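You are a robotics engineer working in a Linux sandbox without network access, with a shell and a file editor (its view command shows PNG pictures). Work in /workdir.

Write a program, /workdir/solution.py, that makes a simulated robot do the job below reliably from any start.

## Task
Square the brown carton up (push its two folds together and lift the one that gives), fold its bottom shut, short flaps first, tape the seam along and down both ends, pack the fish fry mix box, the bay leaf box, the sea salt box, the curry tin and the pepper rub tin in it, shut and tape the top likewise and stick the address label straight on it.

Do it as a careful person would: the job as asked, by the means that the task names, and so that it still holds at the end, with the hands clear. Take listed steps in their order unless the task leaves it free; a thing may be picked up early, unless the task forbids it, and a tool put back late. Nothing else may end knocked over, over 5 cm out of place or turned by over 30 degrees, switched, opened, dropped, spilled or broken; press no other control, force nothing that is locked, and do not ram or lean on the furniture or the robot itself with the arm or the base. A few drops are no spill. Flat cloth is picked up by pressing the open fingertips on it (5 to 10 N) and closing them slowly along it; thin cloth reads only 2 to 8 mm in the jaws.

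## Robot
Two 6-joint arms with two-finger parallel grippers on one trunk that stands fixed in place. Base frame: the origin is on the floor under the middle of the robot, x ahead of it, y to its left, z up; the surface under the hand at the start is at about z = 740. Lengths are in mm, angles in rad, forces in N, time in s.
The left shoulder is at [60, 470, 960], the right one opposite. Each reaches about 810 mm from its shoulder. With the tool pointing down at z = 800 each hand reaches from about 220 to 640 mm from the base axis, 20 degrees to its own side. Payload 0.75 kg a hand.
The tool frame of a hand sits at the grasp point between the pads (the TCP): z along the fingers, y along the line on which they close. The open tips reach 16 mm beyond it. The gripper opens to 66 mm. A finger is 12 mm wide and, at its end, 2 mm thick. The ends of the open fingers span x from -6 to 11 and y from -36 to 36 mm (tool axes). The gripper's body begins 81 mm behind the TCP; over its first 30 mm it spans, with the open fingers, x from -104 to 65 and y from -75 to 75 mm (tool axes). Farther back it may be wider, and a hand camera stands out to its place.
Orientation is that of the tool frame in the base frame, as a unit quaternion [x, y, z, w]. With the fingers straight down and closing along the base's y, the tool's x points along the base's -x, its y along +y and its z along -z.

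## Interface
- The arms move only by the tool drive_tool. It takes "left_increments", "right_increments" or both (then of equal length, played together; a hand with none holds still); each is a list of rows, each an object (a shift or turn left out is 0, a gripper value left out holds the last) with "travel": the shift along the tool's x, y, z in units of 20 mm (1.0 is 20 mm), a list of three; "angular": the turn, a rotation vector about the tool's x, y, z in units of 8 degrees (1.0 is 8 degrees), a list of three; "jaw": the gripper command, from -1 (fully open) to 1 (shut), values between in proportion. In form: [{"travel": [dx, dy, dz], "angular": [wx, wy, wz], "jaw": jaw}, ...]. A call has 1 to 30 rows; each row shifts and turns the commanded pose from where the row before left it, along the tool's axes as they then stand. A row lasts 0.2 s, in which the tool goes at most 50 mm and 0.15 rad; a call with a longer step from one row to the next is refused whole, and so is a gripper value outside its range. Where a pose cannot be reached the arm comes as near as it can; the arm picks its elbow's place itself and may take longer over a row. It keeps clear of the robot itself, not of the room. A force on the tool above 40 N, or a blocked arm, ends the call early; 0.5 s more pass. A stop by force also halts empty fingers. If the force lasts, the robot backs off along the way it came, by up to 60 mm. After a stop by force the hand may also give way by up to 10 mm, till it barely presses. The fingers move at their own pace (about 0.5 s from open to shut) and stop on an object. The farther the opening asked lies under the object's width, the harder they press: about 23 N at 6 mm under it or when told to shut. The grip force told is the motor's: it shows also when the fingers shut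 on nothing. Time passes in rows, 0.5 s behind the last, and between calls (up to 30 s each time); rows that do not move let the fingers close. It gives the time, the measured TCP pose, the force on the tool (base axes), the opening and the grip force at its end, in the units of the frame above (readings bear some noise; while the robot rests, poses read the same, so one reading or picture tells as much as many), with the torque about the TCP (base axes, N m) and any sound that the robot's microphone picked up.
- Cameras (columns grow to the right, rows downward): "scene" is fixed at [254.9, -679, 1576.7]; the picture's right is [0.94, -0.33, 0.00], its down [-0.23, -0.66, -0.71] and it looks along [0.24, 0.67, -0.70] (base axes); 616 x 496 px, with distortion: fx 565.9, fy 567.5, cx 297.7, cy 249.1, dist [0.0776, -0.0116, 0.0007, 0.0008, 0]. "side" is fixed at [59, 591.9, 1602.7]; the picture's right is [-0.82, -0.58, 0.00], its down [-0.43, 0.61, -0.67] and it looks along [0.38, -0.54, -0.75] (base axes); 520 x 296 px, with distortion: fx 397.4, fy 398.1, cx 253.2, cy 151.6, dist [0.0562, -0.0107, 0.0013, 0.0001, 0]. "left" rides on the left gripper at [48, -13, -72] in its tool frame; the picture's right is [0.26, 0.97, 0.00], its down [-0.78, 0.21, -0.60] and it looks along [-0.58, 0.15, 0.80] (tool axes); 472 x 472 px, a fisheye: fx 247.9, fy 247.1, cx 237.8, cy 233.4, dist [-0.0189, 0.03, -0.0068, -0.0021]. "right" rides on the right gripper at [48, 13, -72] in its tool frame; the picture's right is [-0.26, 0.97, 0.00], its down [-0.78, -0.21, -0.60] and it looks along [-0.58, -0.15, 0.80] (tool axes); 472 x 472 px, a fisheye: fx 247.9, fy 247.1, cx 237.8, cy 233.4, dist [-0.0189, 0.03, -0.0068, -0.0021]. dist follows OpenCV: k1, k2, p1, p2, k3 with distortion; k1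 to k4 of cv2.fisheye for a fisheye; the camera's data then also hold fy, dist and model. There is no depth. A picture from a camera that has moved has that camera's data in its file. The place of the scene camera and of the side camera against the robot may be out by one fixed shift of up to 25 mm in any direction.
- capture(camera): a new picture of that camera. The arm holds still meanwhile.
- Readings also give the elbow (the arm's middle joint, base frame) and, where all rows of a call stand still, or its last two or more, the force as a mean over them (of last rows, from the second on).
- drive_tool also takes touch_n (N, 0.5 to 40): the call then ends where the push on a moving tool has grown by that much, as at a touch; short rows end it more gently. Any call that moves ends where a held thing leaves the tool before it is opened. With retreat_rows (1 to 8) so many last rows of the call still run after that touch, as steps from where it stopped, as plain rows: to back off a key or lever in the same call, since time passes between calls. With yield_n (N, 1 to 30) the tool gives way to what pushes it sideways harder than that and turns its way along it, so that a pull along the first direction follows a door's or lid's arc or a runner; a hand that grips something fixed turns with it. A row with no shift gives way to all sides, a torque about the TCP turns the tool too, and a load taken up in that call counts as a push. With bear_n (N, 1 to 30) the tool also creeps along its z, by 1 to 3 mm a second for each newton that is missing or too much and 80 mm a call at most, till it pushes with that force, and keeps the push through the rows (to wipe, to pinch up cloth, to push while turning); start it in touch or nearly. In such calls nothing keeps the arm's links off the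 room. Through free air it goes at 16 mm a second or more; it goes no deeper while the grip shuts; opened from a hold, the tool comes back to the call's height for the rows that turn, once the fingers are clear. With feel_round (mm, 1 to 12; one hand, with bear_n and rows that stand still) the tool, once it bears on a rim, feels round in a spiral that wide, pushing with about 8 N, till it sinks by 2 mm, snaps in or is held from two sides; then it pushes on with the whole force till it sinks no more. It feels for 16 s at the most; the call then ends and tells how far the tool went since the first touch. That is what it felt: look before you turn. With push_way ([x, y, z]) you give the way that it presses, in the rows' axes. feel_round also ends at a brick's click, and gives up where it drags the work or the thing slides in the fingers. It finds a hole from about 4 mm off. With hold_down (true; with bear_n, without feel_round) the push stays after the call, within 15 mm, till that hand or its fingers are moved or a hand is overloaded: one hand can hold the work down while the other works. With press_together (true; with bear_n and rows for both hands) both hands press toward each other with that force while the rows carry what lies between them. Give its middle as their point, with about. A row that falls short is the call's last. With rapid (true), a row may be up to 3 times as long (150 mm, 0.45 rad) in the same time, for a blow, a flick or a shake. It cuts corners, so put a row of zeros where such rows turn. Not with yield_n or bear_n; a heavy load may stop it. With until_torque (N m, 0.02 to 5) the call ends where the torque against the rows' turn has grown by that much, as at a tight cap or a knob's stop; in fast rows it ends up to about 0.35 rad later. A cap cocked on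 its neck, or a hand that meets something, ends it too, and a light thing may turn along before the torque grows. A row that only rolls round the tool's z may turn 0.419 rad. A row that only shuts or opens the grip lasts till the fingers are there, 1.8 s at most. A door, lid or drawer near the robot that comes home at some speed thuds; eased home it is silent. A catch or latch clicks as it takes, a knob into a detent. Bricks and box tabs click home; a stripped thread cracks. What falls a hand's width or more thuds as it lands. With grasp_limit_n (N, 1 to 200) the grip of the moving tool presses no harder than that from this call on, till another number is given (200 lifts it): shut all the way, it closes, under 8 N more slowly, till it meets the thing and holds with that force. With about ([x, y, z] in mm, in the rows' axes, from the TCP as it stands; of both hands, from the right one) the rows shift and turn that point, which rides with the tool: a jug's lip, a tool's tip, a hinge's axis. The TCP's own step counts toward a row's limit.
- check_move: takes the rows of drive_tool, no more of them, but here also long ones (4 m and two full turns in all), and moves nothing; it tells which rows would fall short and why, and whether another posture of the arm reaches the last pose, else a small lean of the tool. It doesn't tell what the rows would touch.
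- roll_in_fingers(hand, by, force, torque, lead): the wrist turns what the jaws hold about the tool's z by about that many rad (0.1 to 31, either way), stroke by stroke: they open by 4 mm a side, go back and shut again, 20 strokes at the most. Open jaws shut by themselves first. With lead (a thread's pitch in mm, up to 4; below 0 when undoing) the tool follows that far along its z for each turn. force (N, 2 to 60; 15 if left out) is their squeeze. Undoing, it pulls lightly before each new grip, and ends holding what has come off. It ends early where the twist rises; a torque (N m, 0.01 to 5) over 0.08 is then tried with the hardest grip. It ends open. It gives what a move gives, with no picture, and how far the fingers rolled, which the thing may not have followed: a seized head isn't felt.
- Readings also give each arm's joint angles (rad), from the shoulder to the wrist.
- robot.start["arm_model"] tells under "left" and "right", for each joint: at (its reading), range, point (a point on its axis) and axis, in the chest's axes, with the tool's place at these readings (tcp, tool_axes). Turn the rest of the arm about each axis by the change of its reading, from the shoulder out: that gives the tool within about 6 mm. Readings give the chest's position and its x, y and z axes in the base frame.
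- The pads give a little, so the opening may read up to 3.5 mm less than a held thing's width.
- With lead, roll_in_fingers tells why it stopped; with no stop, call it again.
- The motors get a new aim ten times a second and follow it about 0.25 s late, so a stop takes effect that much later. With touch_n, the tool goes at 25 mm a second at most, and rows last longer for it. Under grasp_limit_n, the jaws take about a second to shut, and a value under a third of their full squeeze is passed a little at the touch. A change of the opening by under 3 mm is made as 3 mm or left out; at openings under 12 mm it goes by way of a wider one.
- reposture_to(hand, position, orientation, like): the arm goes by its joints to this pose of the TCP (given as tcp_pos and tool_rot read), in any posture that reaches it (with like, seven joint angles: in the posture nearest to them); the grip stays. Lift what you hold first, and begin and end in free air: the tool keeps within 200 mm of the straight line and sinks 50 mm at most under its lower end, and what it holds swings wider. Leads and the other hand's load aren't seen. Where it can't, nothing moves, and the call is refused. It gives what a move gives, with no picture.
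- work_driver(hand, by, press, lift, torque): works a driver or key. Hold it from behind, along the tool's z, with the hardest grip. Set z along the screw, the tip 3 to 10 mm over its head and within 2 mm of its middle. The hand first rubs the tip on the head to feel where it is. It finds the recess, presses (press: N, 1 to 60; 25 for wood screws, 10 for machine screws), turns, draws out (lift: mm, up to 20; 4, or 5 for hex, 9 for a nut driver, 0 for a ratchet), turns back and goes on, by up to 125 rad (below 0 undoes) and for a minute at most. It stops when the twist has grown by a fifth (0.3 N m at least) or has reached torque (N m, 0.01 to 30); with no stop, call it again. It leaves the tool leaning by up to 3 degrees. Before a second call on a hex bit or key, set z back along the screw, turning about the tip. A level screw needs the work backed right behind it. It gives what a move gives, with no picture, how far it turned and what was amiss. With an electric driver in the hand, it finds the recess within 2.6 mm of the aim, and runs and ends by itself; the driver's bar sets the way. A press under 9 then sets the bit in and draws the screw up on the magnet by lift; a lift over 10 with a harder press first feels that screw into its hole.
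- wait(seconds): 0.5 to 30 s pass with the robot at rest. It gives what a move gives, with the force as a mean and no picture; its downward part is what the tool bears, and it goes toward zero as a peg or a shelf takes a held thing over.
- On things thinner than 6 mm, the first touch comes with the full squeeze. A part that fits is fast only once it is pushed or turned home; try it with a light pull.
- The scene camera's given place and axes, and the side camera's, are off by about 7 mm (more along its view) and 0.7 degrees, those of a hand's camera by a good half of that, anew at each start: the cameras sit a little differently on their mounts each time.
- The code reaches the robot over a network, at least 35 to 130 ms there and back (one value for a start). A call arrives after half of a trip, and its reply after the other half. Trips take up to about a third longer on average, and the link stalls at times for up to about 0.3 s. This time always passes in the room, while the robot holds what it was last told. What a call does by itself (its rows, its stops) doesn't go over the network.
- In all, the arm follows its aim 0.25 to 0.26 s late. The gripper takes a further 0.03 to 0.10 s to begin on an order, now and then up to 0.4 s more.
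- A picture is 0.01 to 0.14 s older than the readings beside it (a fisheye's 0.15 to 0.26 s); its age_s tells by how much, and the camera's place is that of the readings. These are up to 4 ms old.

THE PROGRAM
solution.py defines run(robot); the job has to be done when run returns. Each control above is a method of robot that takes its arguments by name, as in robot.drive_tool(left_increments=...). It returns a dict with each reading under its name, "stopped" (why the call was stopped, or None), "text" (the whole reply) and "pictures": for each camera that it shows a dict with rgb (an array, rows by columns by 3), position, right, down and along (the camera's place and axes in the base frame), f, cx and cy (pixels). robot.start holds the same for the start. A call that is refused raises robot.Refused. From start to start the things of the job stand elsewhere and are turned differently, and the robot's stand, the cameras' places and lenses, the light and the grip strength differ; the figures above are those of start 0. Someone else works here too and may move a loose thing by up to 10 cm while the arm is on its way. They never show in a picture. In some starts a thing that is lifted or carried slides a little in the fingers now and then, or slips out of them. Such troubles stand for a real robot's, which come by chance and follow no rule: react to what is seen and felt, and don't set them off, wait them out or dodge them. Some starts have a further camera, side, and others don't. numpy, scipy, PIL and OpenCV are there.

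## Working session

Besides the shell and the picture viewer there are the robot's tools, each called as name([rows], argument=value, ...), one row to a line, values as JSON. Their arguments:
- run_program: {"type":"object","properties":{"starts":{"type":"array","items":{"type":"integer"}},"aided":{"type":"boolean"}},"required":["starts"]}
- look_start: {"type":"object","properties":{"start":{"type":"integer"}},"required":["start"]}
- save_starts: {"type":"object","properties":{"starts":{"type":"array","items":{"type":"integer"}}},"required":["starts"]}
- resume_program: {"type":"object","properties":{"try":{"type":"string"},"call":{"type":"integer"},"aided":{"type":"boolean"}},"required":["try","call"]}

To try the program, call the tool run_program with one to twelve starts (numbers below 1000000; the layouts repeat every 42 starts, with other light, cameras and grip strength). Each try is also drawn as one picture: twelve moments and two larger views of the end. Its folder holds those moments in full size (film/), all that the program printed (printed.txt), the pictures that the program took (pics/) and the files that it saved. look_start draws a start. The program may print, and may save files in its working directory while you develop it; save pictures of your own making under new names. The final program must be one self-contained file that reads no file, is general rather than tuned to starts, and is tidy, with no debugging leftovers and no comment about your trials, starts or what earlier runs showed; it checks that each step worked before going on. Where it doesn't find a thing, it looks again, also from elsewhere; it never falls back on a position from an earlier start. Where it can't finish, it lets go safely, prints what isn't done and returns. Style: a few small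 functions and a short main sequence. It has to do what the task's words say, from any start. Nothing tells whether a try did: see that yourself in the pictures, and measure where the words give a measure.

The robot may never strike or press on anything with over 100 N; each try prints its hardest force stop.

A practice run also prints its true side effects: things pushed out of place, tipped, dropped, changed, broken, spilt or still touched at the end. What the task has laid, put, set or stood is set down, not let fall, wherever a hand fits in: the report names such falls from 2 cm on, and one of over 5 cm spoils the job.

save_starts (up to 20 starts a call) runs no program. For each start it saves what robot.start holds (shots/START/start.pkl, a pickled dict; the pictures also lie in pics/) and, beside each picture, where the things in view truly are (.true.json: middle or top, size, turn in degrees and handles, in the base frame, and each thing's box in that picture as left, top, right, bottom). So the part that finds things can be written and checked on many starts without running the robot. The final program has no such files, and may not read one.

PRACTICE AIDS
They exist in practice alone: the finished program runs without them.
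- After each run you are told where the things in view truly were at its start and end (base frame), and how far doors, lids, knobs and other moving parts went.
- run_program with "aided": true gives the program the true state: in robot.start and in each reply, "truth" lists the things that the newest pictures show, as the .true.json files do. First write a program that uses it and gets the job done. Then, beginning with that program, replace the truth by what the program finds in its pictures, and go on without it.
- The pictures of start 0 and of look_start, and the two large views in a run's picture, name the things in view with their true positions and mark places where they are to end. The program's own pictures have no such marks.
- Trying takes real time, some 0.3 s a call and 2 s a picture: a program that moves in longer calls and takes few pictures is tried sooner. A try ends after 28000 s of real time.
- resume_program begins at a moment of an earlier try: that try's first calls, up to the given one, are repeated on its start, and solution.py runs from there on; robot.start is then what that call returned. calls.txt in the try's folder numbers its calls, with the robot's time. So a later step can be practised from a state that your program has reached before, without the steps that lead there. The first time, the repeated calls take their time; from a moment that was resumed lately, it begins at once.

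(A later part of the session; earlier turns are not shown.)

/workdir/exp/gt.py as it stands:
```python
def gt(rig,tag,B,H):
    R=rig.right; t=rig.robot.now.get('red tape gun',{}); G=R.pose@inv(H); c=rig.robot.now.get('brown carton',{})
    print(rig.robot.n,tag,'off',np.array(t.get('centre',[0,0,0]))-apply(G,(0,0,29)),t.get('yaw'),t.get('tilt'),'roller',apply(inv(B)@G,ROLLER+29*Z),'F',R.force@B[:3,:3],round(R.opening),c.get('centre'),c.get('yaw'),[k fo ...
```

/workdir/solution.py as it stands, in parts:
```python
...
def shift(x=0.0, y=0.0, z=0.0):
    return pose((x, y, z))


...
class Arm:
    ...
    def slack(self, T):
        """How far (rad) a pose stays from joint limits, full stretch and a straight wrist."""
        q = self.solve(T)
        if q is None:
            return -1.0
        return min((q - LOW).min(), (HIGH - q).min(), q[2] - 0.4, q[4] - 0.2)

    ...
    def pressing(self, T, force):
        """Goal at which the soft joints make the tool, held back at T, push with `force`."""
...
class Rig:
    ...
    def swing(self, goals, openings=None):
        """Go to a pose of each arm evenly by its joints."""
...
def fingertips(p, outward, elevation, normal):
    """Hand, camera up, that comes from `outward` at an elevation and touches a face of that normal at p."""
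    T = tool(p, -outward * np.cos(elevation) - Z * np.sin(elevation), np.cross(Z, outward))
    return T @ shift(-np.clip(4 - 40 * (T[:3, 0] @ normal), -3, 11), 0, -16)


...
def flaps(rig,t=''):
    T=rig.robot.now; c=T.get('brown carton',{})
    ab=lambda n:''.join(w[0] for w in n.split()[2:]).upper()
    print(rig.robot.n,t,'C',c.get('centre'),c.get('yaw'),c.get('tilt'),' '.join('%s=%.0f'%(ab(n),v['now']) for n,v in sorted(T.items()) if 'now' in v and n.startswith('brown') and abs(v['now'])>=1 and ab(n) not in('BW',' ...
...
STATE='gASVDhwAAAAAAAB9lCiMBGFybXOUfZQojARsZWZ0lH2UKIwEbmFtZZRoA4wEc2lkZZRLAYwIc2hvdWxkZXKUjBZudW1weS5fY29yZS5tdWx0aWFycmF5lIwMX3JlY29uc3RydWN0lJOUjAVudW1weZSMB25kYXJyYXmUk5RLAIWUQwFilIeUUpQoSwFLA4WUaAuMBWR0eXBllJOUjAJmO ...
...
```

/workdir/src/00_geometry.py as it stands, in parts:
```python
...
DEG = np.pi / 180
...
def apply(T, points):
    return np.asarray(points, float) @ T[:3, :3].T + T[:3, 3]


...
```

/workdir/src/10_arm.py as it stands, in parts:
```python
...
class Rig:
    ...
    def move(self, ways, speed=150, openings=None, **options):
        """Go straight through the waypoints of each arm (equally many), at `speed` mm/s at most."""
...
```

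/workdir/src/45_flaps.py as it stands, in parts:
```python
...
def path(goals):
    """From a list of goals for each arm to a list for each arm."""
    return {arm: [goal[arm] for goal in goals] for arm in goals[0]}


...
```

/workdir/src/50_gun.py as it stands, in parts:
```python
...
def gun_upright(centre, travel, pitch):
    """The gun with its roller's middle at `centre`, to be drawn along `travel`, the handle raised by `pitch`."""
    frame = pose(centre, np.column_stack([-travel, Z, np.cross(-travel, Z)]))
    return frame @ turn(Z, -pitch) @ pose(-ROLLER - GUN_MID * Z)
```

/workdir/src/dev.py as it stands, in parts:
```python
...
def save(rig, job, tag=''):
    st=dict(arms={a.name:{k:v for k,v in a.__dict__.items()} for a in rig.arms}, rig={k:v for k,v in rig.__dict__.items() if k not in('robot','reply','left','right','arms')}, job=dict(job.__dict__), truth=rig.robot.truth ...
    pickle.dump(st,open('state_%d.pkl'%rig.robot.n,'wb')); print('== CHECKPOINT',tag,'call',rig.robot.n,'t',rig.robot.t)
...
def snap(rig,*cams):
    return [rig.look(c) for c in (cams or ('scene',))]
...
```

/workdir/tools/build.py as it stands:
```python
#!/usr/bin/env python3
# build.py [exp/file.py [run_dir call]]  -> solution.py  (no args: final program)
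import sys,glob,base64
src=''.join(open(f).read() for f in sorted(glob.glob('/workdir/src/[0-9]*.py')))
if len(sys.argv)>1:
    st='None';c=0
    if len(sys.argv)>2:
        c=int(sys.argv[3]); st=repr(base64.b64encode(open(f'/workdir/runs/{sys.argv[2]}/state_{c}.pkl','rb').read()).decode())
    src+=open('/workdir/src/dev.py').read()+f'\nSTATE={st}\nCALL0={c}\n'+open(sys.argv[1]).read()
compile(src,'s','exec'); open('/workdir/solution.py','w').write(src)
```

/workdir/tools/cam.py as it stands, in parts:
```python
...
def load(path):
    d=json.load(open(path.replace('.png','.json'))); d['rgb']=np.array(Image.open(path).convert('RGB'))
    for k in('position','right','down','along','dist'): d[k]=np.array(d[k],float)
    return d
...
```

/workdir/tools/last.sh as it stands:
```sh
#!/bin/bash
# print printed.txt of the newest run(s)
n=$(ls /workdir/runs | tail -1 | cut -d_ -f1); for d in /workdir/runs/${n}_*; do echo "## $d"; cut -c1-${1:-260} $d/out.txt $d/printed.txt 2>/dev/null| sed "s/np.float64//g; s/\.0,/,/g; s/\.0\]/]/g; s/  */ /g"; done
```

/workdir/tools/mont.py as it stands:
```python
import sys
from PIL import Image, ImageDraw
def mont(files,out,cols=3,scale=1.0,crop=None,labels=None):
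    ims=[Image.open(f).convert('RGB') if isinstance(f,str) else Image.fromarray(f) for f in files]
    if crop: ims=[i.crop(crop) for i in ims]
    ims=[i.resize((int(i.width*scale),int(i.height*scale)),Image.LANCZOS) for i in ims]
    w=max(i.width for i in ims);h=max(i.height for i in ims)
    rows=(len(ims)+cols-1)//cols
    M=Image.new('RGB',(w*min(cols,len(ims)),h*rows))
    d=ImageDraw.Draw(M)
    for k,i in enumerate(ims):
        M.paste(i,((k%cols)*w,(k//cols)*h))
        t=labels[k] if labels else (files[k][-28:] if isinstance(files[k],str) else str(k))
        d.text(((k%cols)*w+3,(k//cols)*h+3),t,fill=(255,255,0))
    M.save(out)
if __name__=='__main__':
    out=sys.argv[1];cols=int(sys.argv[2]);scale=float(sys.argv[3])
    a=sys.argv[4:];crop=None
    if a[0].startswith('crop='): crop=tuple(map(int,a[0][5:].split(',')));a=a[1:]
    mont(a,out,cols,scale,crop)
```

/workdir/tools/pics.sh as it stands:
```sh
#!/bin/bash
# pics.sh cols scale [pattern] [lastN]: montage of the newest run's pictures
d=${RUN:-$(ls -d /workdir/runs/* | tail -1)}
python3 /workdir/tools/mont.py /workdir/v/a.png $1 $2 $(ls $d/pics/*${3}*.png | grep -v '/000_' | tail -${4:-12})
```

resume_program(try="052_start27", call=104, aided=true)

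```text
start 27: the program ran to its end; ended at 187 s after 17 calls; force stops 0; side effects: parcel back bottom is still touched; parcel front bottom is still touched; parcel gun is still touched; picture: runs/053_start27/film.png
truly, at the start (base frame, mm): brown carton middle [395.0, -45.0, 742.0], turned -90.0 degrees; fish fry mix box middle [375.0, 275.0, 772.0], turned 135.0 degrees; brown carton inside top [350.0, -45.0, 828.0], turned -90.0 degrees; bay leaf box middle [482.0, 306.0, 767.0], turned 135.0 degrees; sea salt box middle [483.0, 446.0, 769.0], turned 135.0 degrees; curry tin middle [412.0, 383.0, 772.0], turned 132.0 degrees; pepper rub tin middle [554.0, 368.0, 772.0], turned 132.0 degrees; address label middle [639.0, -430.0, 815.0], turned -90.0 degrees; brown carton front bottom flap middle [301.0, -45.0, 742.0], turned to 0.0 degrees (shut 90.0, open 0.0); brown carton left bottom flap middle [305.0, -10.0, 749.0], turned to 0.0 degrees (shut 90.0, open 0.0); brown carton left wall middle [395.0, -10.0, 749.0], turned to 2.0 degrees (shut 90.0, open 0.0); brown carton back bottom flap middle [301.0, -215.0, 752.0], turned to 0.0 degrees (shut 90.0, open 0.0); brown carton back wall middle [395.0, -215.0, 752.0], turned to 178.0 degrees (shut 90.0, open 0.0); seasoning board middle [445.0, 339.0, 746.0], turned 132.0 degrees; brown carton left top flap middle [485.0, -10.0, 749.0], turned to 0.0 degrees (shut 90.0, open 0.0); brown carton front top flap middle [489.0, -45.0, 742.0], turned to 0.0 degrees (shut 90.0, open 0.0)
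truly, at the end (base frame, mm): brown carton middle [384.0, -136.0, 877.0], turned -19.0 degrees; fish fry mix box middle [375.0, 275.0, 772.0], turned 135.0 degrees; brown carton inside top [412.0, -54.0, 921.0], turned -19.0 degrees; bay leaf box middle [482.0, 306.0, 767.0], turned 135.0 degrees; sea salt box middle [483.0, 446.0, 769.0], turned 135.0 degrees; curry tin middle [412.0, 383.0, 772.0], turned 132.0 degrees; pepper rub tin middle [554.0, 368.0, 772.0], turned 132.0 degrees; address label middle [639.0, -430.0, 815.0], turned -90.0 degrees; brown carton left bottom flap middle [340.0, -30.0, 923.0], turned to 90.0 degrees (shut 90.0, open 0.0); brown carton left wall middle [300.0, -15.0, 876.0], turned to 88.3 degrees (shut 90.0, open 0.0); brown carton front bottom flap middle [398.0, -95.0, 927.0], turned to 90.3 degrees (shut 90.0, open 0.0); red tape gun middle [499.0, -91.0, 1062.0], turned -18.0 degrees; brown carton back bottom flap middle [431.0, -14.0, 927.0], turned to 90.2 degrees (shut 90.0, open 0.0); brown carton back wall middle [445.0, 27.0, 877.0], turned to 91.7 degrees (shut 90.0, open 0.0); brown carton left top flap middle [300.0, -15.0, 786.0], turned to 0.0 degrees (shut 90.0, open 0.0); brown carton right bottom flap middle [489.0, -79.0, 924.0], turned to 90.0 degrees (shut 90.0, open 0.0)
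truly, parts that move: brown carton front bottom flap turns from 90 (shut) to 0 (open) degrees: 0 at the start, 0 to 90.3 on the way, 90.3 at the end; brown carton left bottom flap turns from 90 (shut) to 0 (open) degrees: 0 at the start, 0 to 90 on the way, 90 at the end; brown carton left wall turns from 90 (shut) to 0 (open) degrees: 2 at the start, 2 to 88.7 on the way, 88.3 at the end; brown carton back bottom flap turns from 90 (shut) to 0 (open) degrees: 0 at the start, 0 to 90.2 on the way, 90.2 at the end; brown carton back wall turns from 90 (shut) to 0 (open) degrees: 178 at the start, 91.3 to 178 on the way, 91.7 at the end; brown carton left top flap turns from 90 (shut) to 0 (open) degrees: 0 at the start, 0 to 0 on the way, 0 at the end; brown carton front top flap turns from 90 (shut) to 0 (open) degrees: 0 at the start, -5.2 to 0.6 on the way, -1.8 at the end; brown carton right wall turns from 90 (shut) to 0 (open) degrees: 88.7 at the start, 88.3 to 88.7 on the way, 88.3 at the end
```

```bash
cd /workdir && tools/last.sh; tools/pics.sh 3 1.0 "" 6
```

```text
## /workdir/runs/053_start27
105 close off [6. 0.2 0.5] 156.0 90 roller [-140.1 1.9 -27.3] F [-10.4 -8.7 -9.6] 22 [385, -135, 876] -19.0 []
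105 C [385, -135, 876] -19.0 90 BBF=90 FBF=90 LBF=90 LW=88 RBF=90
106 press off [ 6.6 -0.7 0.9] 87.0 91 roller [-129.9 -2.4 -25.1] F [-12.5 -9.3 -9.9] 22 [385, -136, 876] -19.0 []
106 C [385, -136, 876] -19.0 90 BBF=90 FBF=90 LBF=90 LW=88 RBF=90
107 press off [10.7 -1.6 1.4] -9.0 91 roller [-115.8 -7.5 -24.9] F [-11.8 -7.7 -9.4] 23 [385, -136, 876] -19.0 []
107 C [385, -136, 876] -19.0 90 BBF=90 FBF=90 LBF=90 LW=88 RBF=90
== CHECKPOINT pressed call 108 t 177.6
109 up off [11.7 -2.1 1.4] -13.0 90 roller [-113.4 -7. 4.1] F [ -4.5 -0.2 -10.2] 23 [385, -136, 876] -19.0 []
109 C [385, -136, 876] -19.0 90 BBF=90 FBF=90 LBF=90 LW=88 RBF=90
110 up off [11.6 -1.8 2.5] -12.0 91 roller [-112.7 -7.4 37.4] F [ -4.1 -0. -11.2] 23 [385, -136, 876] -19.0 []
110 C [385, -136, 876] -19.0 90 BBF=90 FBF=90 LBF=90 LW=88 RBF=90
112 corner off [11.3 -1.3 2.1] -32.0 88 roller [-114.4 7.7 21.6] F [-10.9 -10. -7.6] 23 [385, -136, 876] -19.0 []
112 C [385, -136, 876] -19.0 90 BBF=90 FBF=90 LBF=90 LW=88 RBF=90
 [115] heard: rip
115 top off [18.4 -2.2 5.8] -19.0 92 roller [-84.7 19.5 24.4] F [-12.8 -7.8 -8.6] 25 [385, -136, 876] -19.0 []
115 C [385, -136, 876] -19.0 90 BBF=90 FBF=90 LBF=90 LW=88 RBF=90
== CHECKPOINT top call 117 t 184.7
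 [118] heard: rip
118 top off [23.6 -3.7 12.6] -18.0 97 roller [-57. 23.4 26.8] F [-16.7 -7.2 -10. ] 29 [384, -136, 877] -19.0 []
118 C [384, -136, 877] -19.0 90 BBF=90 FBF=90 LBF=90 LW=88 RBF=90
== CHECKPOINT end call 121 t 186.7
```

View /workdir/v/a.png

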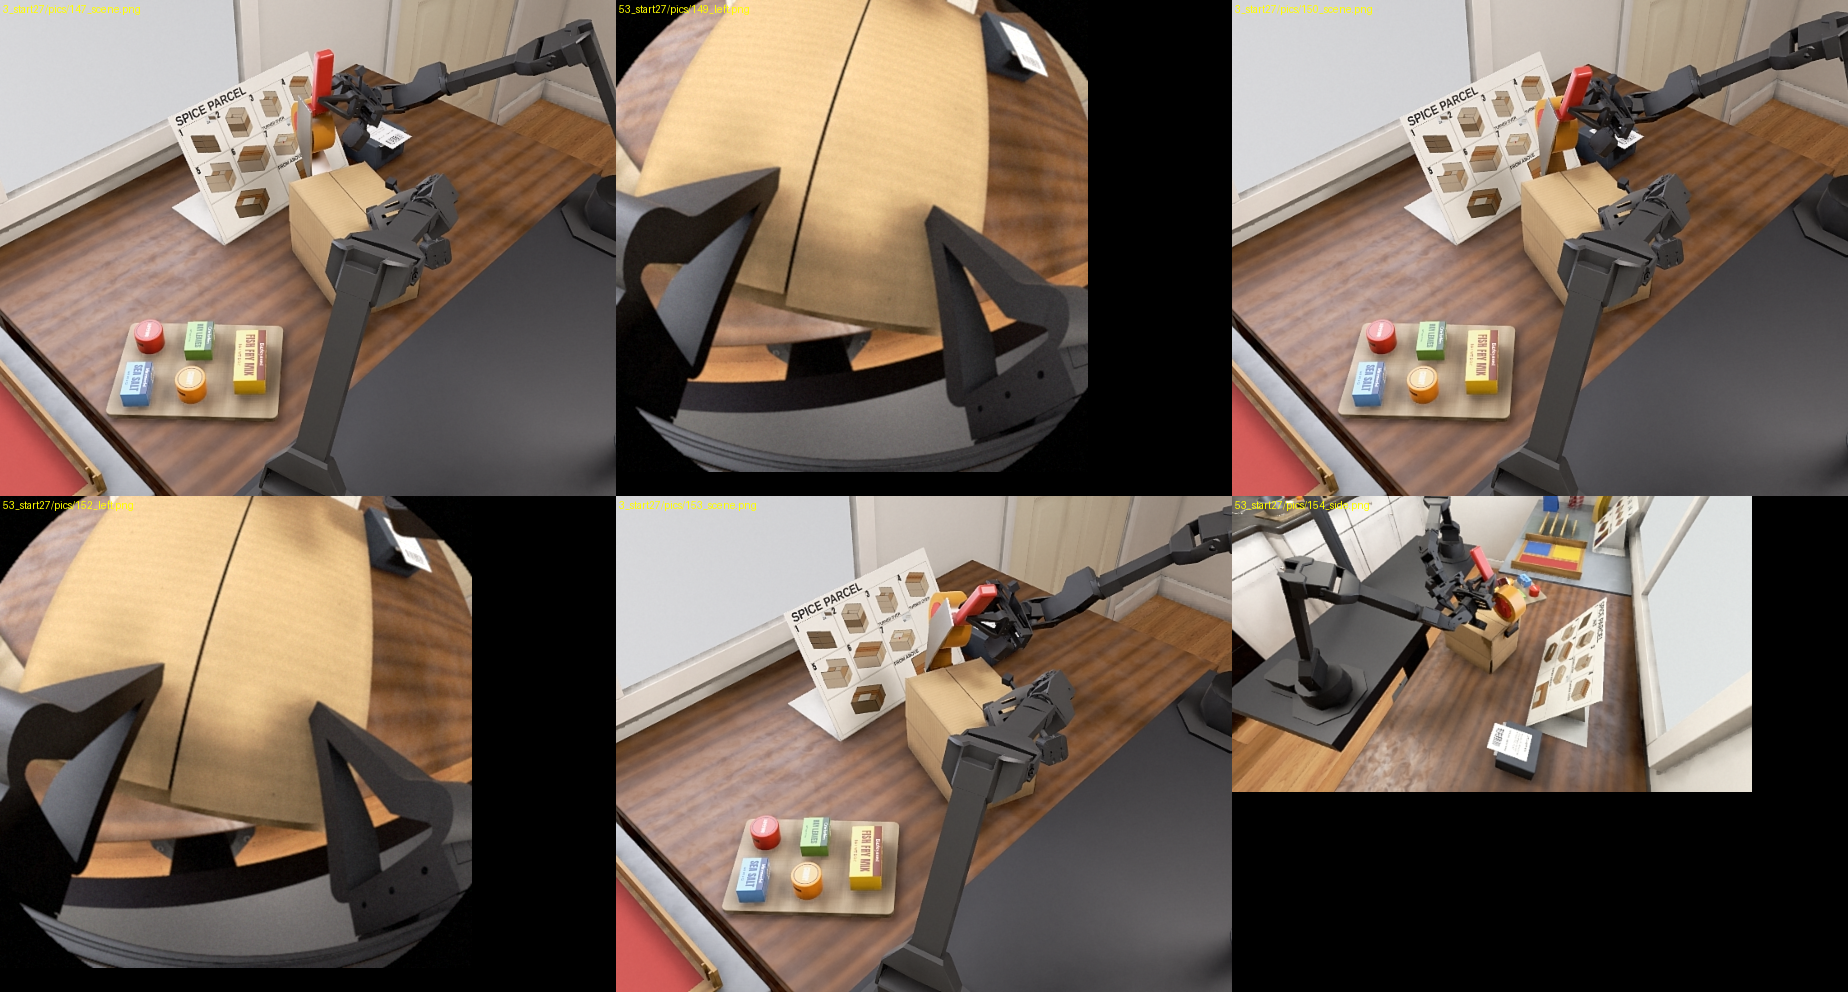

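```bash
cd /workdir && ls runs/053_start27/film; python3 - <<'E'
from PIL import Image
import glob
f=Image.open('runs/053_start27/film.png'); print(f.size)
a=Image.open('runs/053_start27/pics/154_side.png').crop((200,60,330,190)).resize((650,650),Image.LANCZOS)
b=Image.open('runs/053_start27/pics/153_scene.png').crop((270,70,420,220)).resize((650,650),Image.LANCZOS)
o=Image.new('RGB',(1300,650)); o.paste(a,(0,0)); o.paste(b,(650,0)); o.save('v/a.png')
E
```

```text
00_128s.png
01_137s.png
02_147s.png
03_155s.png
04_165s.png
05_173s.png
06_173s.png
07_182s.png
08_182s.png
09_185s.png
10_187s.png
11_187s.png
(1280, 1000)
```

View /workdir/v/a.png

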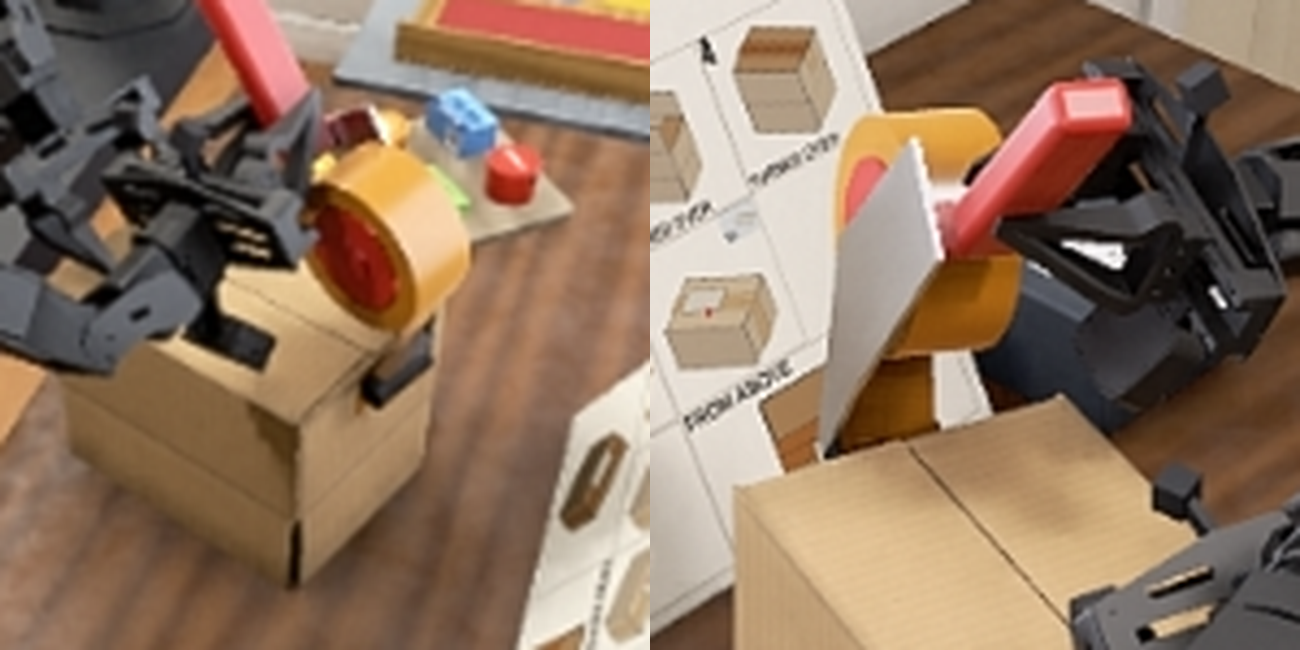

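View /workdir/runs/053_start27/film.png

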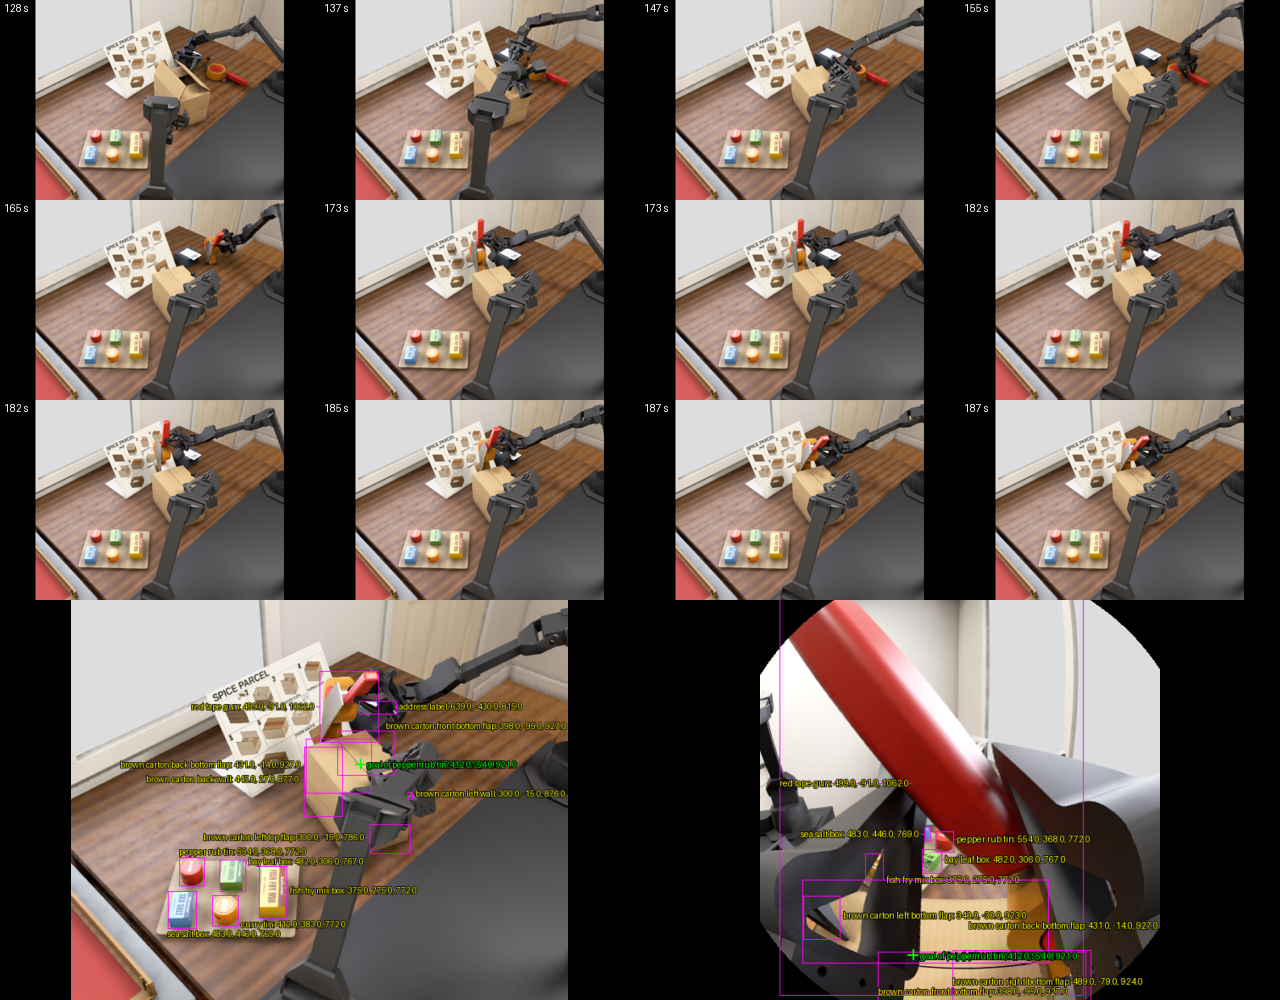

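```bash
cd /workdir && python3 - <<'E'
import pickle
for r in ('027_start27','053_start27'):
    L=pickle.load(open(f'runs/{r}/log.pkl','rb'))
    ks=set(k for _,_,d in L for k in d); print(r,[k for k in ks if not k.startswith(('left','right'))])
    print([(n,d.get('heard')) for n,_,d in L if d.get('heard')])
    if r.startswith('053'):
        for n,name,d in L:
            if name=='drive_tool': print(n,d['right_contact_force'],d['right_torque'],d['right_joint angles'])
E
grep -il "rip\b" runs/*/out.txt runs/*/printed.txt runs/*/calls.txt; tail -12 runs/053_start27/calls.txt | cut -c1-200; ls runs/027_start27/pics
```

```text
027_start27 ['chest position', 'chest axes', 'stopped', 'truth', 'time_s', 'stopped in row 9 (right hand)', 'taken']
[]
053_start27 ['chest position', 'chest axes', 'stopped', 'truth', 'heard', 'time_s', 'taken']
[(115, 'rip'), (118, 'rip')]
105 [12.7, 4.8, -9.6] [-0.17, 0.21, -0.05] [0.387, 0.759, 0.0, 1.391, 2.232, 1.203, 0.744]
106 [14.8, 4.7, -9.9] [-0.14, -0.42, -0.15] [0.408, 0.74, 0.0, 1.421, 2.234, 1.216, 0.71]
107 [13.7, 3.4, -9.4] [-0.3, -0.35, -0.18] [0.433, 0.728, 0.0, 1.44, 2.236, 1.222, 0.698]
109 [4.3, -1.3, -10.2] [-0.06, -0.7, -0.01] [0.436, 0.67, 0.0, 1.433, 2.21, 1.176, 0.756]
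110 [3.9, -1.3, -11.2] [-0.05, -0.54, 0.04] [0.443, 0.604, 0.0, 1.426, 2.183, 1.136, 0.784]
112 [13.6, 5.9, -7.6] [-0.02, -0.13, 0.15] [0.445, 0.567, 0.0, 1.511, 2.178, 1.103, 0.702]
115 [14.6, 3.2, -8.6] [-0.35, -0.68, 0.16] [0.51, 0.431, 0.0, 1.73, 2.265, 1.1, 0.476]
118 [18.1, 1.4, -10.0] [-0.3, -1.01, 0.22] [0.592, 0.337, 0.0, 1.873, 2.346, 1.084, 0.281]
runs/053_start27/out.txt
110 180.7 s drive_tool
111 180.8 s capture
112 182.2 s drive_tool
113 182.3 s capture
114 182.4 s capture
115 184.7 s drive_tool
116 184.8 s capture
117 184.9 s capture
118 186.7 s drive_tool
119 186.8 s capture
120 186.9 s capture
121 187.1 s capture
084_side.json
084_side.png
085_scene.json
085_scene.png
087_side.json
087_side.png
088_scene.json
088_scene.png
```

```bash
cd /workdir && cat exp/gt.py > exp/tp4.py; cat >> exp/tp4.py <<'E'
def experiment(rig,job):
    L,R=rig.arms; H=job.H; B=job.box
    def at(x,z,p): return gun_upright(apply(B,(x,0,z)),B[:3,0],p*DEG)@H
    def go(ps,t,speed=50,**k):
        rig.move({R:[at(*p) for p in ps]},speed=speed,**k); gt(rig,t,B,H); print('     ',rig.reply['right_torque'])
    go([(-170,110,88),(-105,110,78)],'over',100); snap(rig,L)
    go([(-105,80,78)],'down',30)
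    go([(-105,68,78)],'down',30)
    go([(-105,58,78)],'down',30)
    go([(-105,48,78)],'down',30); snap(rig,L,'side'); save(rig,job,'pressed')
    for x in (-85,-65,-45,-25): go([(x,48,78)],'pull',40)
    snap(rig,L,'side','scene'); save(rig,job,'pulled')
    go([(-25,100,78)],'up',40); snap(rig,L,'side','scene')
E
python3 tools/build.py exp/tp4.py 052_start27 104
```

```text
(no output)
```

resume_program(try="052_start27", call=104, aided=true)

```text
start 27: the program ran to its end; ended at 189 s after 19 calls; force stops 0; side effects: parcel back bottom is still touched; parcel front bottom is still touched; parcel gun is still touched; picture: runs/054_start27/film.png
truly, at the start (base frame, mm): brown carton middle [395.0, -45.0, 742.0], turned -90.0 degrees; fish fry mix box middle [375.0, 275.0, 772.0], turned 135.0 degrees; brown carton inside top [350.0, -45.0, 828.0], turned -90.0 degrees; bay leaf box middle [482.0, 306.0, 767.0], turned 135.0 degrees; sea salt box middle [483.0, 446.0, 769.0], turned 135.0 degrees; curry tin middle [412.0, 383.0, 772.0], turned 132.0 degrees; pepper rub tin middle [554.0, 368.0, 772.0], turned 132.0 degrees; address label middle [639.0, -430.0, 815.0], turned -90.0 degrees; brown carton front bottom flap middle [301.0, -45.0, 742.0], turned to 0.0 degrees (shut 90.0, open 0.0); brown carton left bottom flap middle [305.0, -10.0, 749.0], turned to 0.0 degrees (shut 90.0, open 0.0); brown carton left wall middle [395.0, -10.0, 749.0], turned to 2.0 degrees (shut 90.0, open 0.0); brown carton back bottom flap middle [301.0, -215.0, 752.0], turned to 0.0 degrees (shut 90.0, open 0.0); brown carton back wall middle [395.0, -215.0, 752.0], turned to 178.0 degrees (shut 90.0, open 0.0); seasoning board middle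 [445.0, 339.0, 746.0], turned 132.0 degrees; brown carton left top flap middle [485.0, -10.0, 749.0], turned to 0.0 degrees (shut 90.0, open 0.0); brown carton front top flap middle [489.0, -45.0, 742.0], turned to 0.0 degrees (shut 90.0, open 0.0)
truly, at the end (base frame, mm): brown carton middle [385.0, -136.0, 876.0], turned -19.0 degrees; fish fry mix box middle [375.0, 275.0, 772.0], turned 135.0 degrees; brown carton inside top [413.0, -54.0, 921.0], turned -19.0 degrees; bay leaf box middle [482.0, 306.0, 767.0], turned 135.0 degrees; sea salt box middle [483.0, 446.0, 769.0], turned 135.0 degrees; curry tin middle [412.0, 383.0, 772.0], turned 132.0 degrees; pepper rub tin middle [554.0, 368.0, 772.0], turned 132.0 degrees; address label middle [639.0, -430.0, 815.0], turned -90.0 degrees; brown carton left bottom flap middle [341.0, -30.0, 923.0], turned to 90.0 degrees (shut 90.0, open 0.0); red tape gun middle [462.0, -69.0, 1098.0], turned -37.0 degrees; brown carton left wall middle [301.0, -14.0, 876.0], turned to 88.3 degrees (shut 90.0, open 0.0); brown carton front bottom flap middle [399.0, -95.0, 927.0], turned to 90.3 degrees (shut 90.0, open 0.0); brown carton back bottom flap middle [432.0, -14.0, 927.0], turned to 90.3 degrees (shut 90.0, open 0.0); brown carton back wall middle [447.0, 27.0, 876.0], turned to 91.7 degrees (shut 90.0, open 0.0); brown carton left top flap middle [301.0, -14.0, 786.0], turned to 0.0 degrees (shut 90.0, open 0.0); brown carton right bottom flap middle [490.0, -79.0, 923.0], turned to 90.0 degrees (shut 90.0, open 0.0)
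truly, parts that move: brown carton front bottom flap turns from 90 (shut) to 0 (open) degrees: 0 at the start, 0 to 90.3 on the way, 90.3 at the end; brown carton left bottom flap turns from 90 (shut) to 0 (open) degrees: 0 at the start, 0 to 90 on the way, 90 at the end; brown carton left wall turns from 90 (shut) to 0 (open) degrees: 2 at the start, 2 to 88.3 on the way, 88.3 at the end; brown carton back bottom flap turns from 90 (shut) to 0 (open) degrees: 0 at the start, 0 to 90.3 on the way, 90.3 at the end; brown carton back wall turns from 90 (shut) to 0 (open) degrees: 178 at the start, 91.7 to 178 on the way, 91.7 at the end; brown carton left top flap turns from 90 (shut) to 0 (open) degrees: 0 at the start, 0 to 0 on the way, 0 at the end; brown carton front top flap turns from 90 (shut) to 0 (open) degrees: 0 at the start, 0 to 0 on the way, 0 at the end; brown carton right bottom flap turns from 90 (shut) to 0 (open) degrees: 90 at the start, 90 to 90 on the way, 90 at the end
```

```bash
cd /workdir && tools/last.sh; cat > tools/crop.py <<'E'
#!/usr/bin/env python3
# crop.py pattern x0 y0 x1 y1 scale [lastN]: crops of newest run's pictures -> v/a.png
import sys,glob,os
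from PIL import Image,ImageDraw
d=os.environ.get('RUN') or sorted(glob.glob('/workdir/runs/*'))[-1]
fs=[f for f in sorted(glob.glob(d+'/pics/*'+sys.argv[1]+'*.png')) if '/000_' not in f][-int(sys.argv[7]) if len(sys.argv)>7 else 0:]
b=tuple(map(int,sys.argv[2:6])); s=float(sys.argv[6]); w,h=int((b[2]-b[0])*s),int((b[3]-b[1])*s); c=max(1,min(len(fs),1500//w))
o=Image.new('RGB',(w*c,h*((len(fs)+c-1)//c)))
for i,f in enumerate(fs):
    im=Image.open(f).convert('RGB').crop(b).resize((w,h),Image.LANCZOS); ImageDraw.Draw(im).text((2,2),os.path.basename(f),fill=(255,255,0)); o.paste(im,(i%c*w,i//c*h))
o.save(os.environ.get('OUT','/workdir/v/a.png'))
E
chmod +x tools/crop.py; tools/crop.py side 200 60 330 190 3.5; OUT=v/b.png tools/crop.py left 100 0 420 160 1.15
```

```text
## /workdir/runs/054_start27
105 over off [5.1 0.2 2. ] -25.0 89 roller [-104.6 1.6 84.4] F [-8.6 -9.1 -5.5] 22 [385, -136, 876] -19.0 []
 [-0.12, 0.25, -0.09]
107 down off [4.7 0.7 2.1] -18.0 90 roller [-104.9 3.2 73.8] F [-1. -1.7 0.1] 22 [385, -136, 876] -19.0 []
 [-0.14, 0.24, -0.11]
108 down off [4.5 0.1 2. ] -16.0 90 roller [-104. 2.9 64.8] F [-0.5 -0.6 1.3] 22 [385, -136, 876] -19.0 []
 [-0.16, 0.29, -0.05]
 [109] heard: rip
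109 down off [4.2 0.4 1.8] -13.0 91 roller [-105.9 -0.1 64.8] F [-0.9 -1.1 6.8] 22 [385, -136, 876] -19.0 []
 [-0.22, 0.27, -0.01]
110 down off [ 4.3 -1.4 1.9] -11.0 92 roller [-105.7 -2.5 64.7] F [0.4 2.2 9.6] 22 [385, -136, 876] -19.0 []
 [-0.15, 0.03, 0.01]
== CHECKPOINT pressed call 112 t 181.0
113 pull off [ 4. -2.1 3.3] -13.0 91 roller [-95.3 -2.3 64.2] F [-6.8 -4.7 7.8] 22 [385, -136, 876] -19.0 []
 [-0.11, -0.29, 0.2]
 [114] heard: rip
114 pull off [ 4.5 -2.8 3.7] -16.0 91 roller [-74.7 -0.9 63.8] F [-7. -4.1 7.9] 22 [385, -136, 876] -19.0 []
 [-0.08, -0.28, 0.14]
 [115] heard: rip
115 pull off [ 4.1 -2. 3.8] -17.0 91 roller [-53.7 -1.2 63.8] F [-6.8 -4.9 8.1] 22 [385, -136, 876] -19.0 []
 [-0.1, -0.29, 0.15]
 [116] heard: rip
116 pull off [ 4.2 -2.4 4. ] -17.0 91 roller [-33.5 -1.5 63.6] F [-3.8 -3.4 9.1] 22 [385, -136, 876] -19.0 []
 [-0.27, -0.19, 0.06]
== CHECKPOINT pulled call 119 t 186.2
120 up off [ 4. -1.9 3.2] -37.0 87 roller [-23.2 6.1 73.2] F [ -0.8 0.2 -10.1] 22 [385, -136, 876] -19.0 []
 [0.2, 0.04, 0]
== CHECKPOINT end call 123 t 188.5
```

View /workdir/v/a.png

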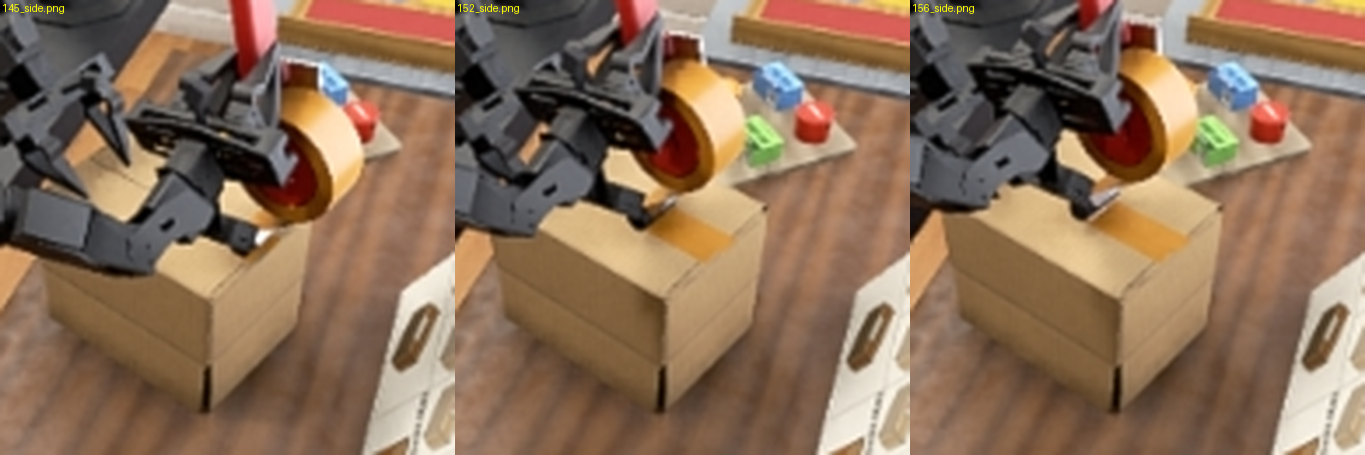

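View /workdir/v/b.png

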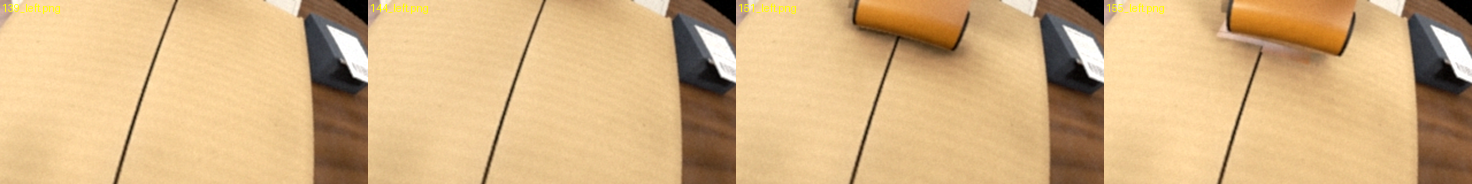

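```bash
cd /workdir
cat exp/gt.py > exp/tp5.py; cat >> exp/tp5.py <<'E'
def experiment(rig,job):
    L,R=rig.arms; H=job.H; B=job.box
    def at(x,z,p): return gun_upright(apply(B,(x,0,z)),B[:3,0],p*DEG)@H
    def go(ps,t,speed=50,**k):
        rig.move({R:[at(*p) for p in ps]},speed=speed,**k); gt(rig,t,B,H); print('     ',rig.reply['right_torque'],[round(R.slack(at(*p)),2) for p in ps],end=' '); flaps(rig)
    rig.move({L:shift(z=60)@L.goal},speed=60); flaps(rig)
    T=B@fingertips(np.array([0,-62,52.]),-Y,40*DEG,Z); print(L.slack(T))
    rig.swing({L:shift(0,120,100)@T},openings={L:0}); snap(rig,'side')
    go([(40,52,70)],'top')
    rig.move({L:[shift(z=20)@T,L.pressing(T,-8*Z)]}); flaps(rig); print(L.force); snap(rig,'side',L)
    go([(100,54,55)],'top')
    go([(122,56,45)],'top'); snap(rig,'scene',L); save(rig,job,'edge')
    go([(134,52,40)],'corner',30)
    go([(138,40,38)],'corner',30)
    go([(132,20,36)],'wall',30)
    go([(128,0,35)],'wall',30); snap(rig,'scene','side'); save(rig,job,'wall')
    for p in (42,48,54,60,66): go([(128,0,p)],'tilt',60)
    snap(rig,'scene','side')
    go([(160,0,60)],'away',60); snap(rig,'scene','side')
E
python3 tools/build.py exp/tp5.py 054_start27 119
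```

```text
(no output)
```

resume_program(try="054_start27", call=119, aided=true)

```text
start 27: the program ran to its end; ended at 220 s after 28 calls; force stops 0; side effects: parcel back bottom is still touched; parcel gun is still touched; picture: runs/055_start27/film.png
truly, at the start (base frame, mm): brown carton middle [395.0, -45.0, 742.0], turned -90.0 degrees; fish fry mix box middle [375.0, 275.0, 772.0], turned 135.0 degrees; brown carton inside top [350.0, -45.0, 828.0], turned -90.0 degrees; bay leaf box middle [482.0, 306.0, 767.0], turned 135.0 degrees; sea salt box middle [483.0, 446.0, 769.0], turned 135.0 degrees; curry tin middle [412.0, 383.0, 772.0], turned 132.0 degrees; pepper rub tin middle [554.0, 368.0, 772.0], turned 132.0 degrees; address label middle [639.0, -430.0, 815.0], turned -90.0 degrees; brown carton front bottom flap middle [301.0, -45.0, 742.0], turned to 0.0 degrees (shut 90.0, open 0.0); brown carton left bottom flap middle [305.0, -10.0, 749.0], turned to 0.0 degrees (shut 90.0, open 0.0); brown carton left wall middle [395.0, -10.0, 749.0], turned to 2.0 degrees (shut 90.0, open 0.0); brown carton back bottom flap middle [301.0, -215.0, 752.0], turned to 0.0 degrees (shut 90.0, open 0.0); brown carton back wall middle [395.0, -215.0, 752.0], turned to 178.0 degrees (shut 90.0, open 0.0); seasoning board middle [445.0, 339.0, 746.0], turned 132.0 degrees; brown carton left top flap middle [485.0, -10.0, 749.0], turned to 0.0 degrees (shut 90.0, open 0.0); brown carton front top flap middle [489.0, -45.0, 742.0], turned to 0.0 degrees (shut 90.0, open 0.0)
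truly, at the end (base frame, mm): brown carton middle [385.0, -136.0, 876.0], turned -19.0 degrees; fish fry mix box middle [375.0, 275.0, 772.0], turned 135.0 degrees; brown carton inside top [413.0, -54.0, 921.0], turned -19.0 degrees; bay leaf box middle [482.0, 306.0, 767.0], turned 135.0 degrees; sea salt box middle [483.0, 446.0, 769.0], turned 135.0 degrees; curry tin middle [412.0, 383.0, 772.0], turned 132.0 degrees; pepper rub tin middle [554.0, 368.0, 772.0], turned 132.0 degrees; address label middle [639.0, -430.0, 815.0], turned -90.0 degrees; brown carton back bottom flap middle [432.0, -15.0, 927.0], turned to 90.2 degrees (shut 90.0, open 0.0); brown carton back wall middle [446.0, 26.0, 876.0], turned to 91.7 degrees (shut 90.0, open 0.0); red tape gun middle [239.0, 5.0, 1009.0], turned -26.0 degrees; brown carton right bottom flap middle [490.0, -80.0, 923.0], turned to 90.0 degrees (shut 90.0, open 0.0); brown carton left bottom flap middle [341.0, -30.0, 923.0], turned to 90.0 degrees (shut 90.0, open 0.0); brown carton front bottom flap middle [399.0, -95.0, 927.0], turned to 90.2 degrees (shut 90.0, open 0.0); brown carton right wall middle [531.0, -95.0, 876.0], turned to 88.3 degrees (shut 90.0, open 0.0); brown carton left wall middle [301.0, -15.0, 876.0], turned to 88.3 degrees (shut 90.0, open 0.0)
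truly, parts that move: brown carton front bottom flap turns from 90 (shut) to 0 (open) degrees: 0 at the start, 0 to 90.3 on the way, 90.2 at the end; brown carton left bottom flap turns from 90 (shut) to 0 (open) degrees: 0 at the start, 0 to 90 on the way, 90 at the end; brown carton left wall turns from 90 (shut) to 0 (open) degrees: 2 at the start, 2 to 88.3 on the way, 88.3 at the end; brown carton back bottom flap turns from 90 (shut) to 0 (open) degrees: 0 at the start, 0 to 90.3 on the way, 90.2 at the end; brown carton back wall turns from 90 (shut) to 0 (open) degrees: 178 at the start, 91.7 to 178 on the way, 91.7 at the end; brown carton left top flap turns from 90 (shut) to 0 (open) degrees: 0 at the start, 0 to 0 on the way, 0 at the end; brown carton front top flap turns from 90 (shut) to 0 (open) degrees: 0 at the start, 0 to 0 on the way, 0 at the end; brown carton right bottom flap turns from 90 (shut) to 0 (open) degrees: 90 at the start, 90 to 90 on the way, 90 at the end
```

```bash
cd /workdir && tools/last.sh; tools/crop.py side 170 50 330 190 2.3; OUT=v/b.png tools/crop.py scene 250 100 530 330 1.3
```

```text
## /workdir/runs/055_start27
120 C [386, -133, 876] -19.0 90 BBF=90 FBF=90 LBF=90 LW=88 RBF=90
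0.5152475407733251
 [124] heard: rip, rip
124 top off [ 4. -3.3 3.2] -20.0 90 roller [34. -5. 63.6] F [-3.3 -4.9 5.5] 22 [385, -136, 876] -19.0 []
 [-0.03, -0.4, 0.13] [(0.5)] 124 C [385, -136, 876] -19.0 90 BBF=90 BTF=3 FBF=90 LBF=90 LW=88 RBF=90
125 C [385, -136, 876] -19.0 90 BBF=90 FBF=90 LBF=90 LW=88 RBF=90
[ 0.2 0. 15.7]
 [128] heard: rip, rip
128 top off [ 3.7 -2.1 6.2] -19.0 90 roller [94. -1.9 59.2] F [-2.6 -6.1 0.8] 22 [385, -136, 876] -19.0 []
 [-0.07, -0.58, 0.16] [(0.33)] 128 C [385, -136, 876] -19.0 90 BBF=90 FBF=90 LBF=90 LW=88 RBF=90
129 top off [ 3.2 -2. 6.1] -20.0 90 roller [118.3 -0.1 58.5] F [-1.6 -1. 2.4] 22 [385, -136, 876] -19.0 []
 [0.06, -0.15, 0.11] [(0.25)] 129 C [385, -136, 876] -19.0 90 BBF=90 FBF=90 LBF=90 LW=88 RBF=90
== CHECKPOINT edge call 131 t 206.6
132 corner off [ 1.6 -1.3 2.9] -20.0 89 roller [134.9 1. 49.9] F [-0.1 -1.5 -2.8] 22 [385, -136, 876] -19.0 []
 [0.25, 0.19, 0.06] [(0.2)] 132 C [385, -136, 876] -19.0 90 BBF=90 FBF=90 LBF=90 LW=88 RBF=90
133 corner off [ 1.3 -1.6 3.2] -21.0 88 roller [137. 3.8 34.4] F [ 0. -1.4 0.2] 22 [385, -136, 876] -19.0 []
 [-0.13, 0.37, 0] [(0.18)] 133 C [385, -136, 876] -19.0 90 BBF=90 FBF=90 LBF=90 LW=88 RBF=90
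134 wall off [ 1.9 -1.9 3.2] -21.0 88 roller [135.4 3. 15.2] F [ 0.7 -2. 0. ] 22 [385, -136, 876] -19.0 []
 [-0.09, 0.58, -0.11] [(0.18)] 134 C [385, -136, 876] -19.0 90 BBF=90 FBF=90 LBF=90 LW=88 RBF=90
135 wall off [ 1.5 -2.2 3. ] -20.0 88 roller [135.4 2.2 -5.2] F [ 2. -1.8 0.6] 22 [385, -136, 876] -19.0 []
 [-0.07, 0.58, -0.12] [(0.19)] 135 C [385, -136, 876] -19.0 90 BBF=90 FBF=90 LBF=90 LW=88 RBF=90
== CHECKPOINT wall call 137 t 212.9
138 tilt off [ 1.6 -2.7 2.6] -22.0 87 roller [135.4 4.7 -18.4] F [ 3. -4.9 -9.5] 22 [385, -136, 876] -19.0 []
 [0.02, 0.38, -0.12] [(0.2)] 138 C [385, -136, 876] -19.0 90 BBF=90 FBF=90 LBF=90 LW=88 RBF=90
139 tilt off [ 1.3 -2.2 2.4] -23.0 87 roller [135.6 6.2 -17.1] F [ 3.1 -4.8 -8.6] 22 [385, -136, 876] -19.0 []
 [-0.1, 0.26, -0.08] [(0.21)] 139 C [385, -136, 876] -19.0 90 BBF=90 FBF=90 LBF=90 LW=88 RBF=90
140 tilt off [ 2.1 -2.4 2.1] -23.0 86 roller [143.7 6.3 -17.4] F [ 4.5 -2.8 -7.8] 22 [385, -136, 876] -19.0 []
 [-0.05, 0.34, -0.1] [(0.21)] 140 C [385, -136, 876] -19.0 90 BBF=90 FBF=90 LBF=90 LW=88 RBF=90
141 tilt off [ 0.8 -3. 2. ] -24.0 86 roller [150.2 5.2 -16.3] F [ 5.9 -0.4 -5.1] 22 [385, -136, 876] -19.0 []
 [-0.01, 0.38, -0.12] [(0.22)] 141 C [385, -136, 876] -19.0 90 BBF=90 FBF=90 LBF=90 LW=88 RBF=90
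142 tilt off [ 0.8 -3.1 2.5] -26.0 87 roller [154.8 2.5 -12.1] F [ 7.8 2.7 -3.1] 22 [385, -136, 876] -19.0 []
 [-0.02, 0.56, -0.18] [(0.23)] 142 C [385, -136, 876] -19.0 90 BBF=90 FBF=90 LBF=90 LW=88 RBF=90
145 away off [ 0.2 -2.8 1.2] -26.0 87 roller [159.7 4.4 -12.7] F [-0.6 -3.7 -3.5] 22 [385, -136, 876] -19.0 []
 [-0.11, 0.31, 0.01] [(0.12)] 145 C [385, -136, 876] -19.0 90 BBF=90 FBF=90 LBF=90 LW=88 RBF=90
== CHECKPOINT end call 147 t 220.2
```

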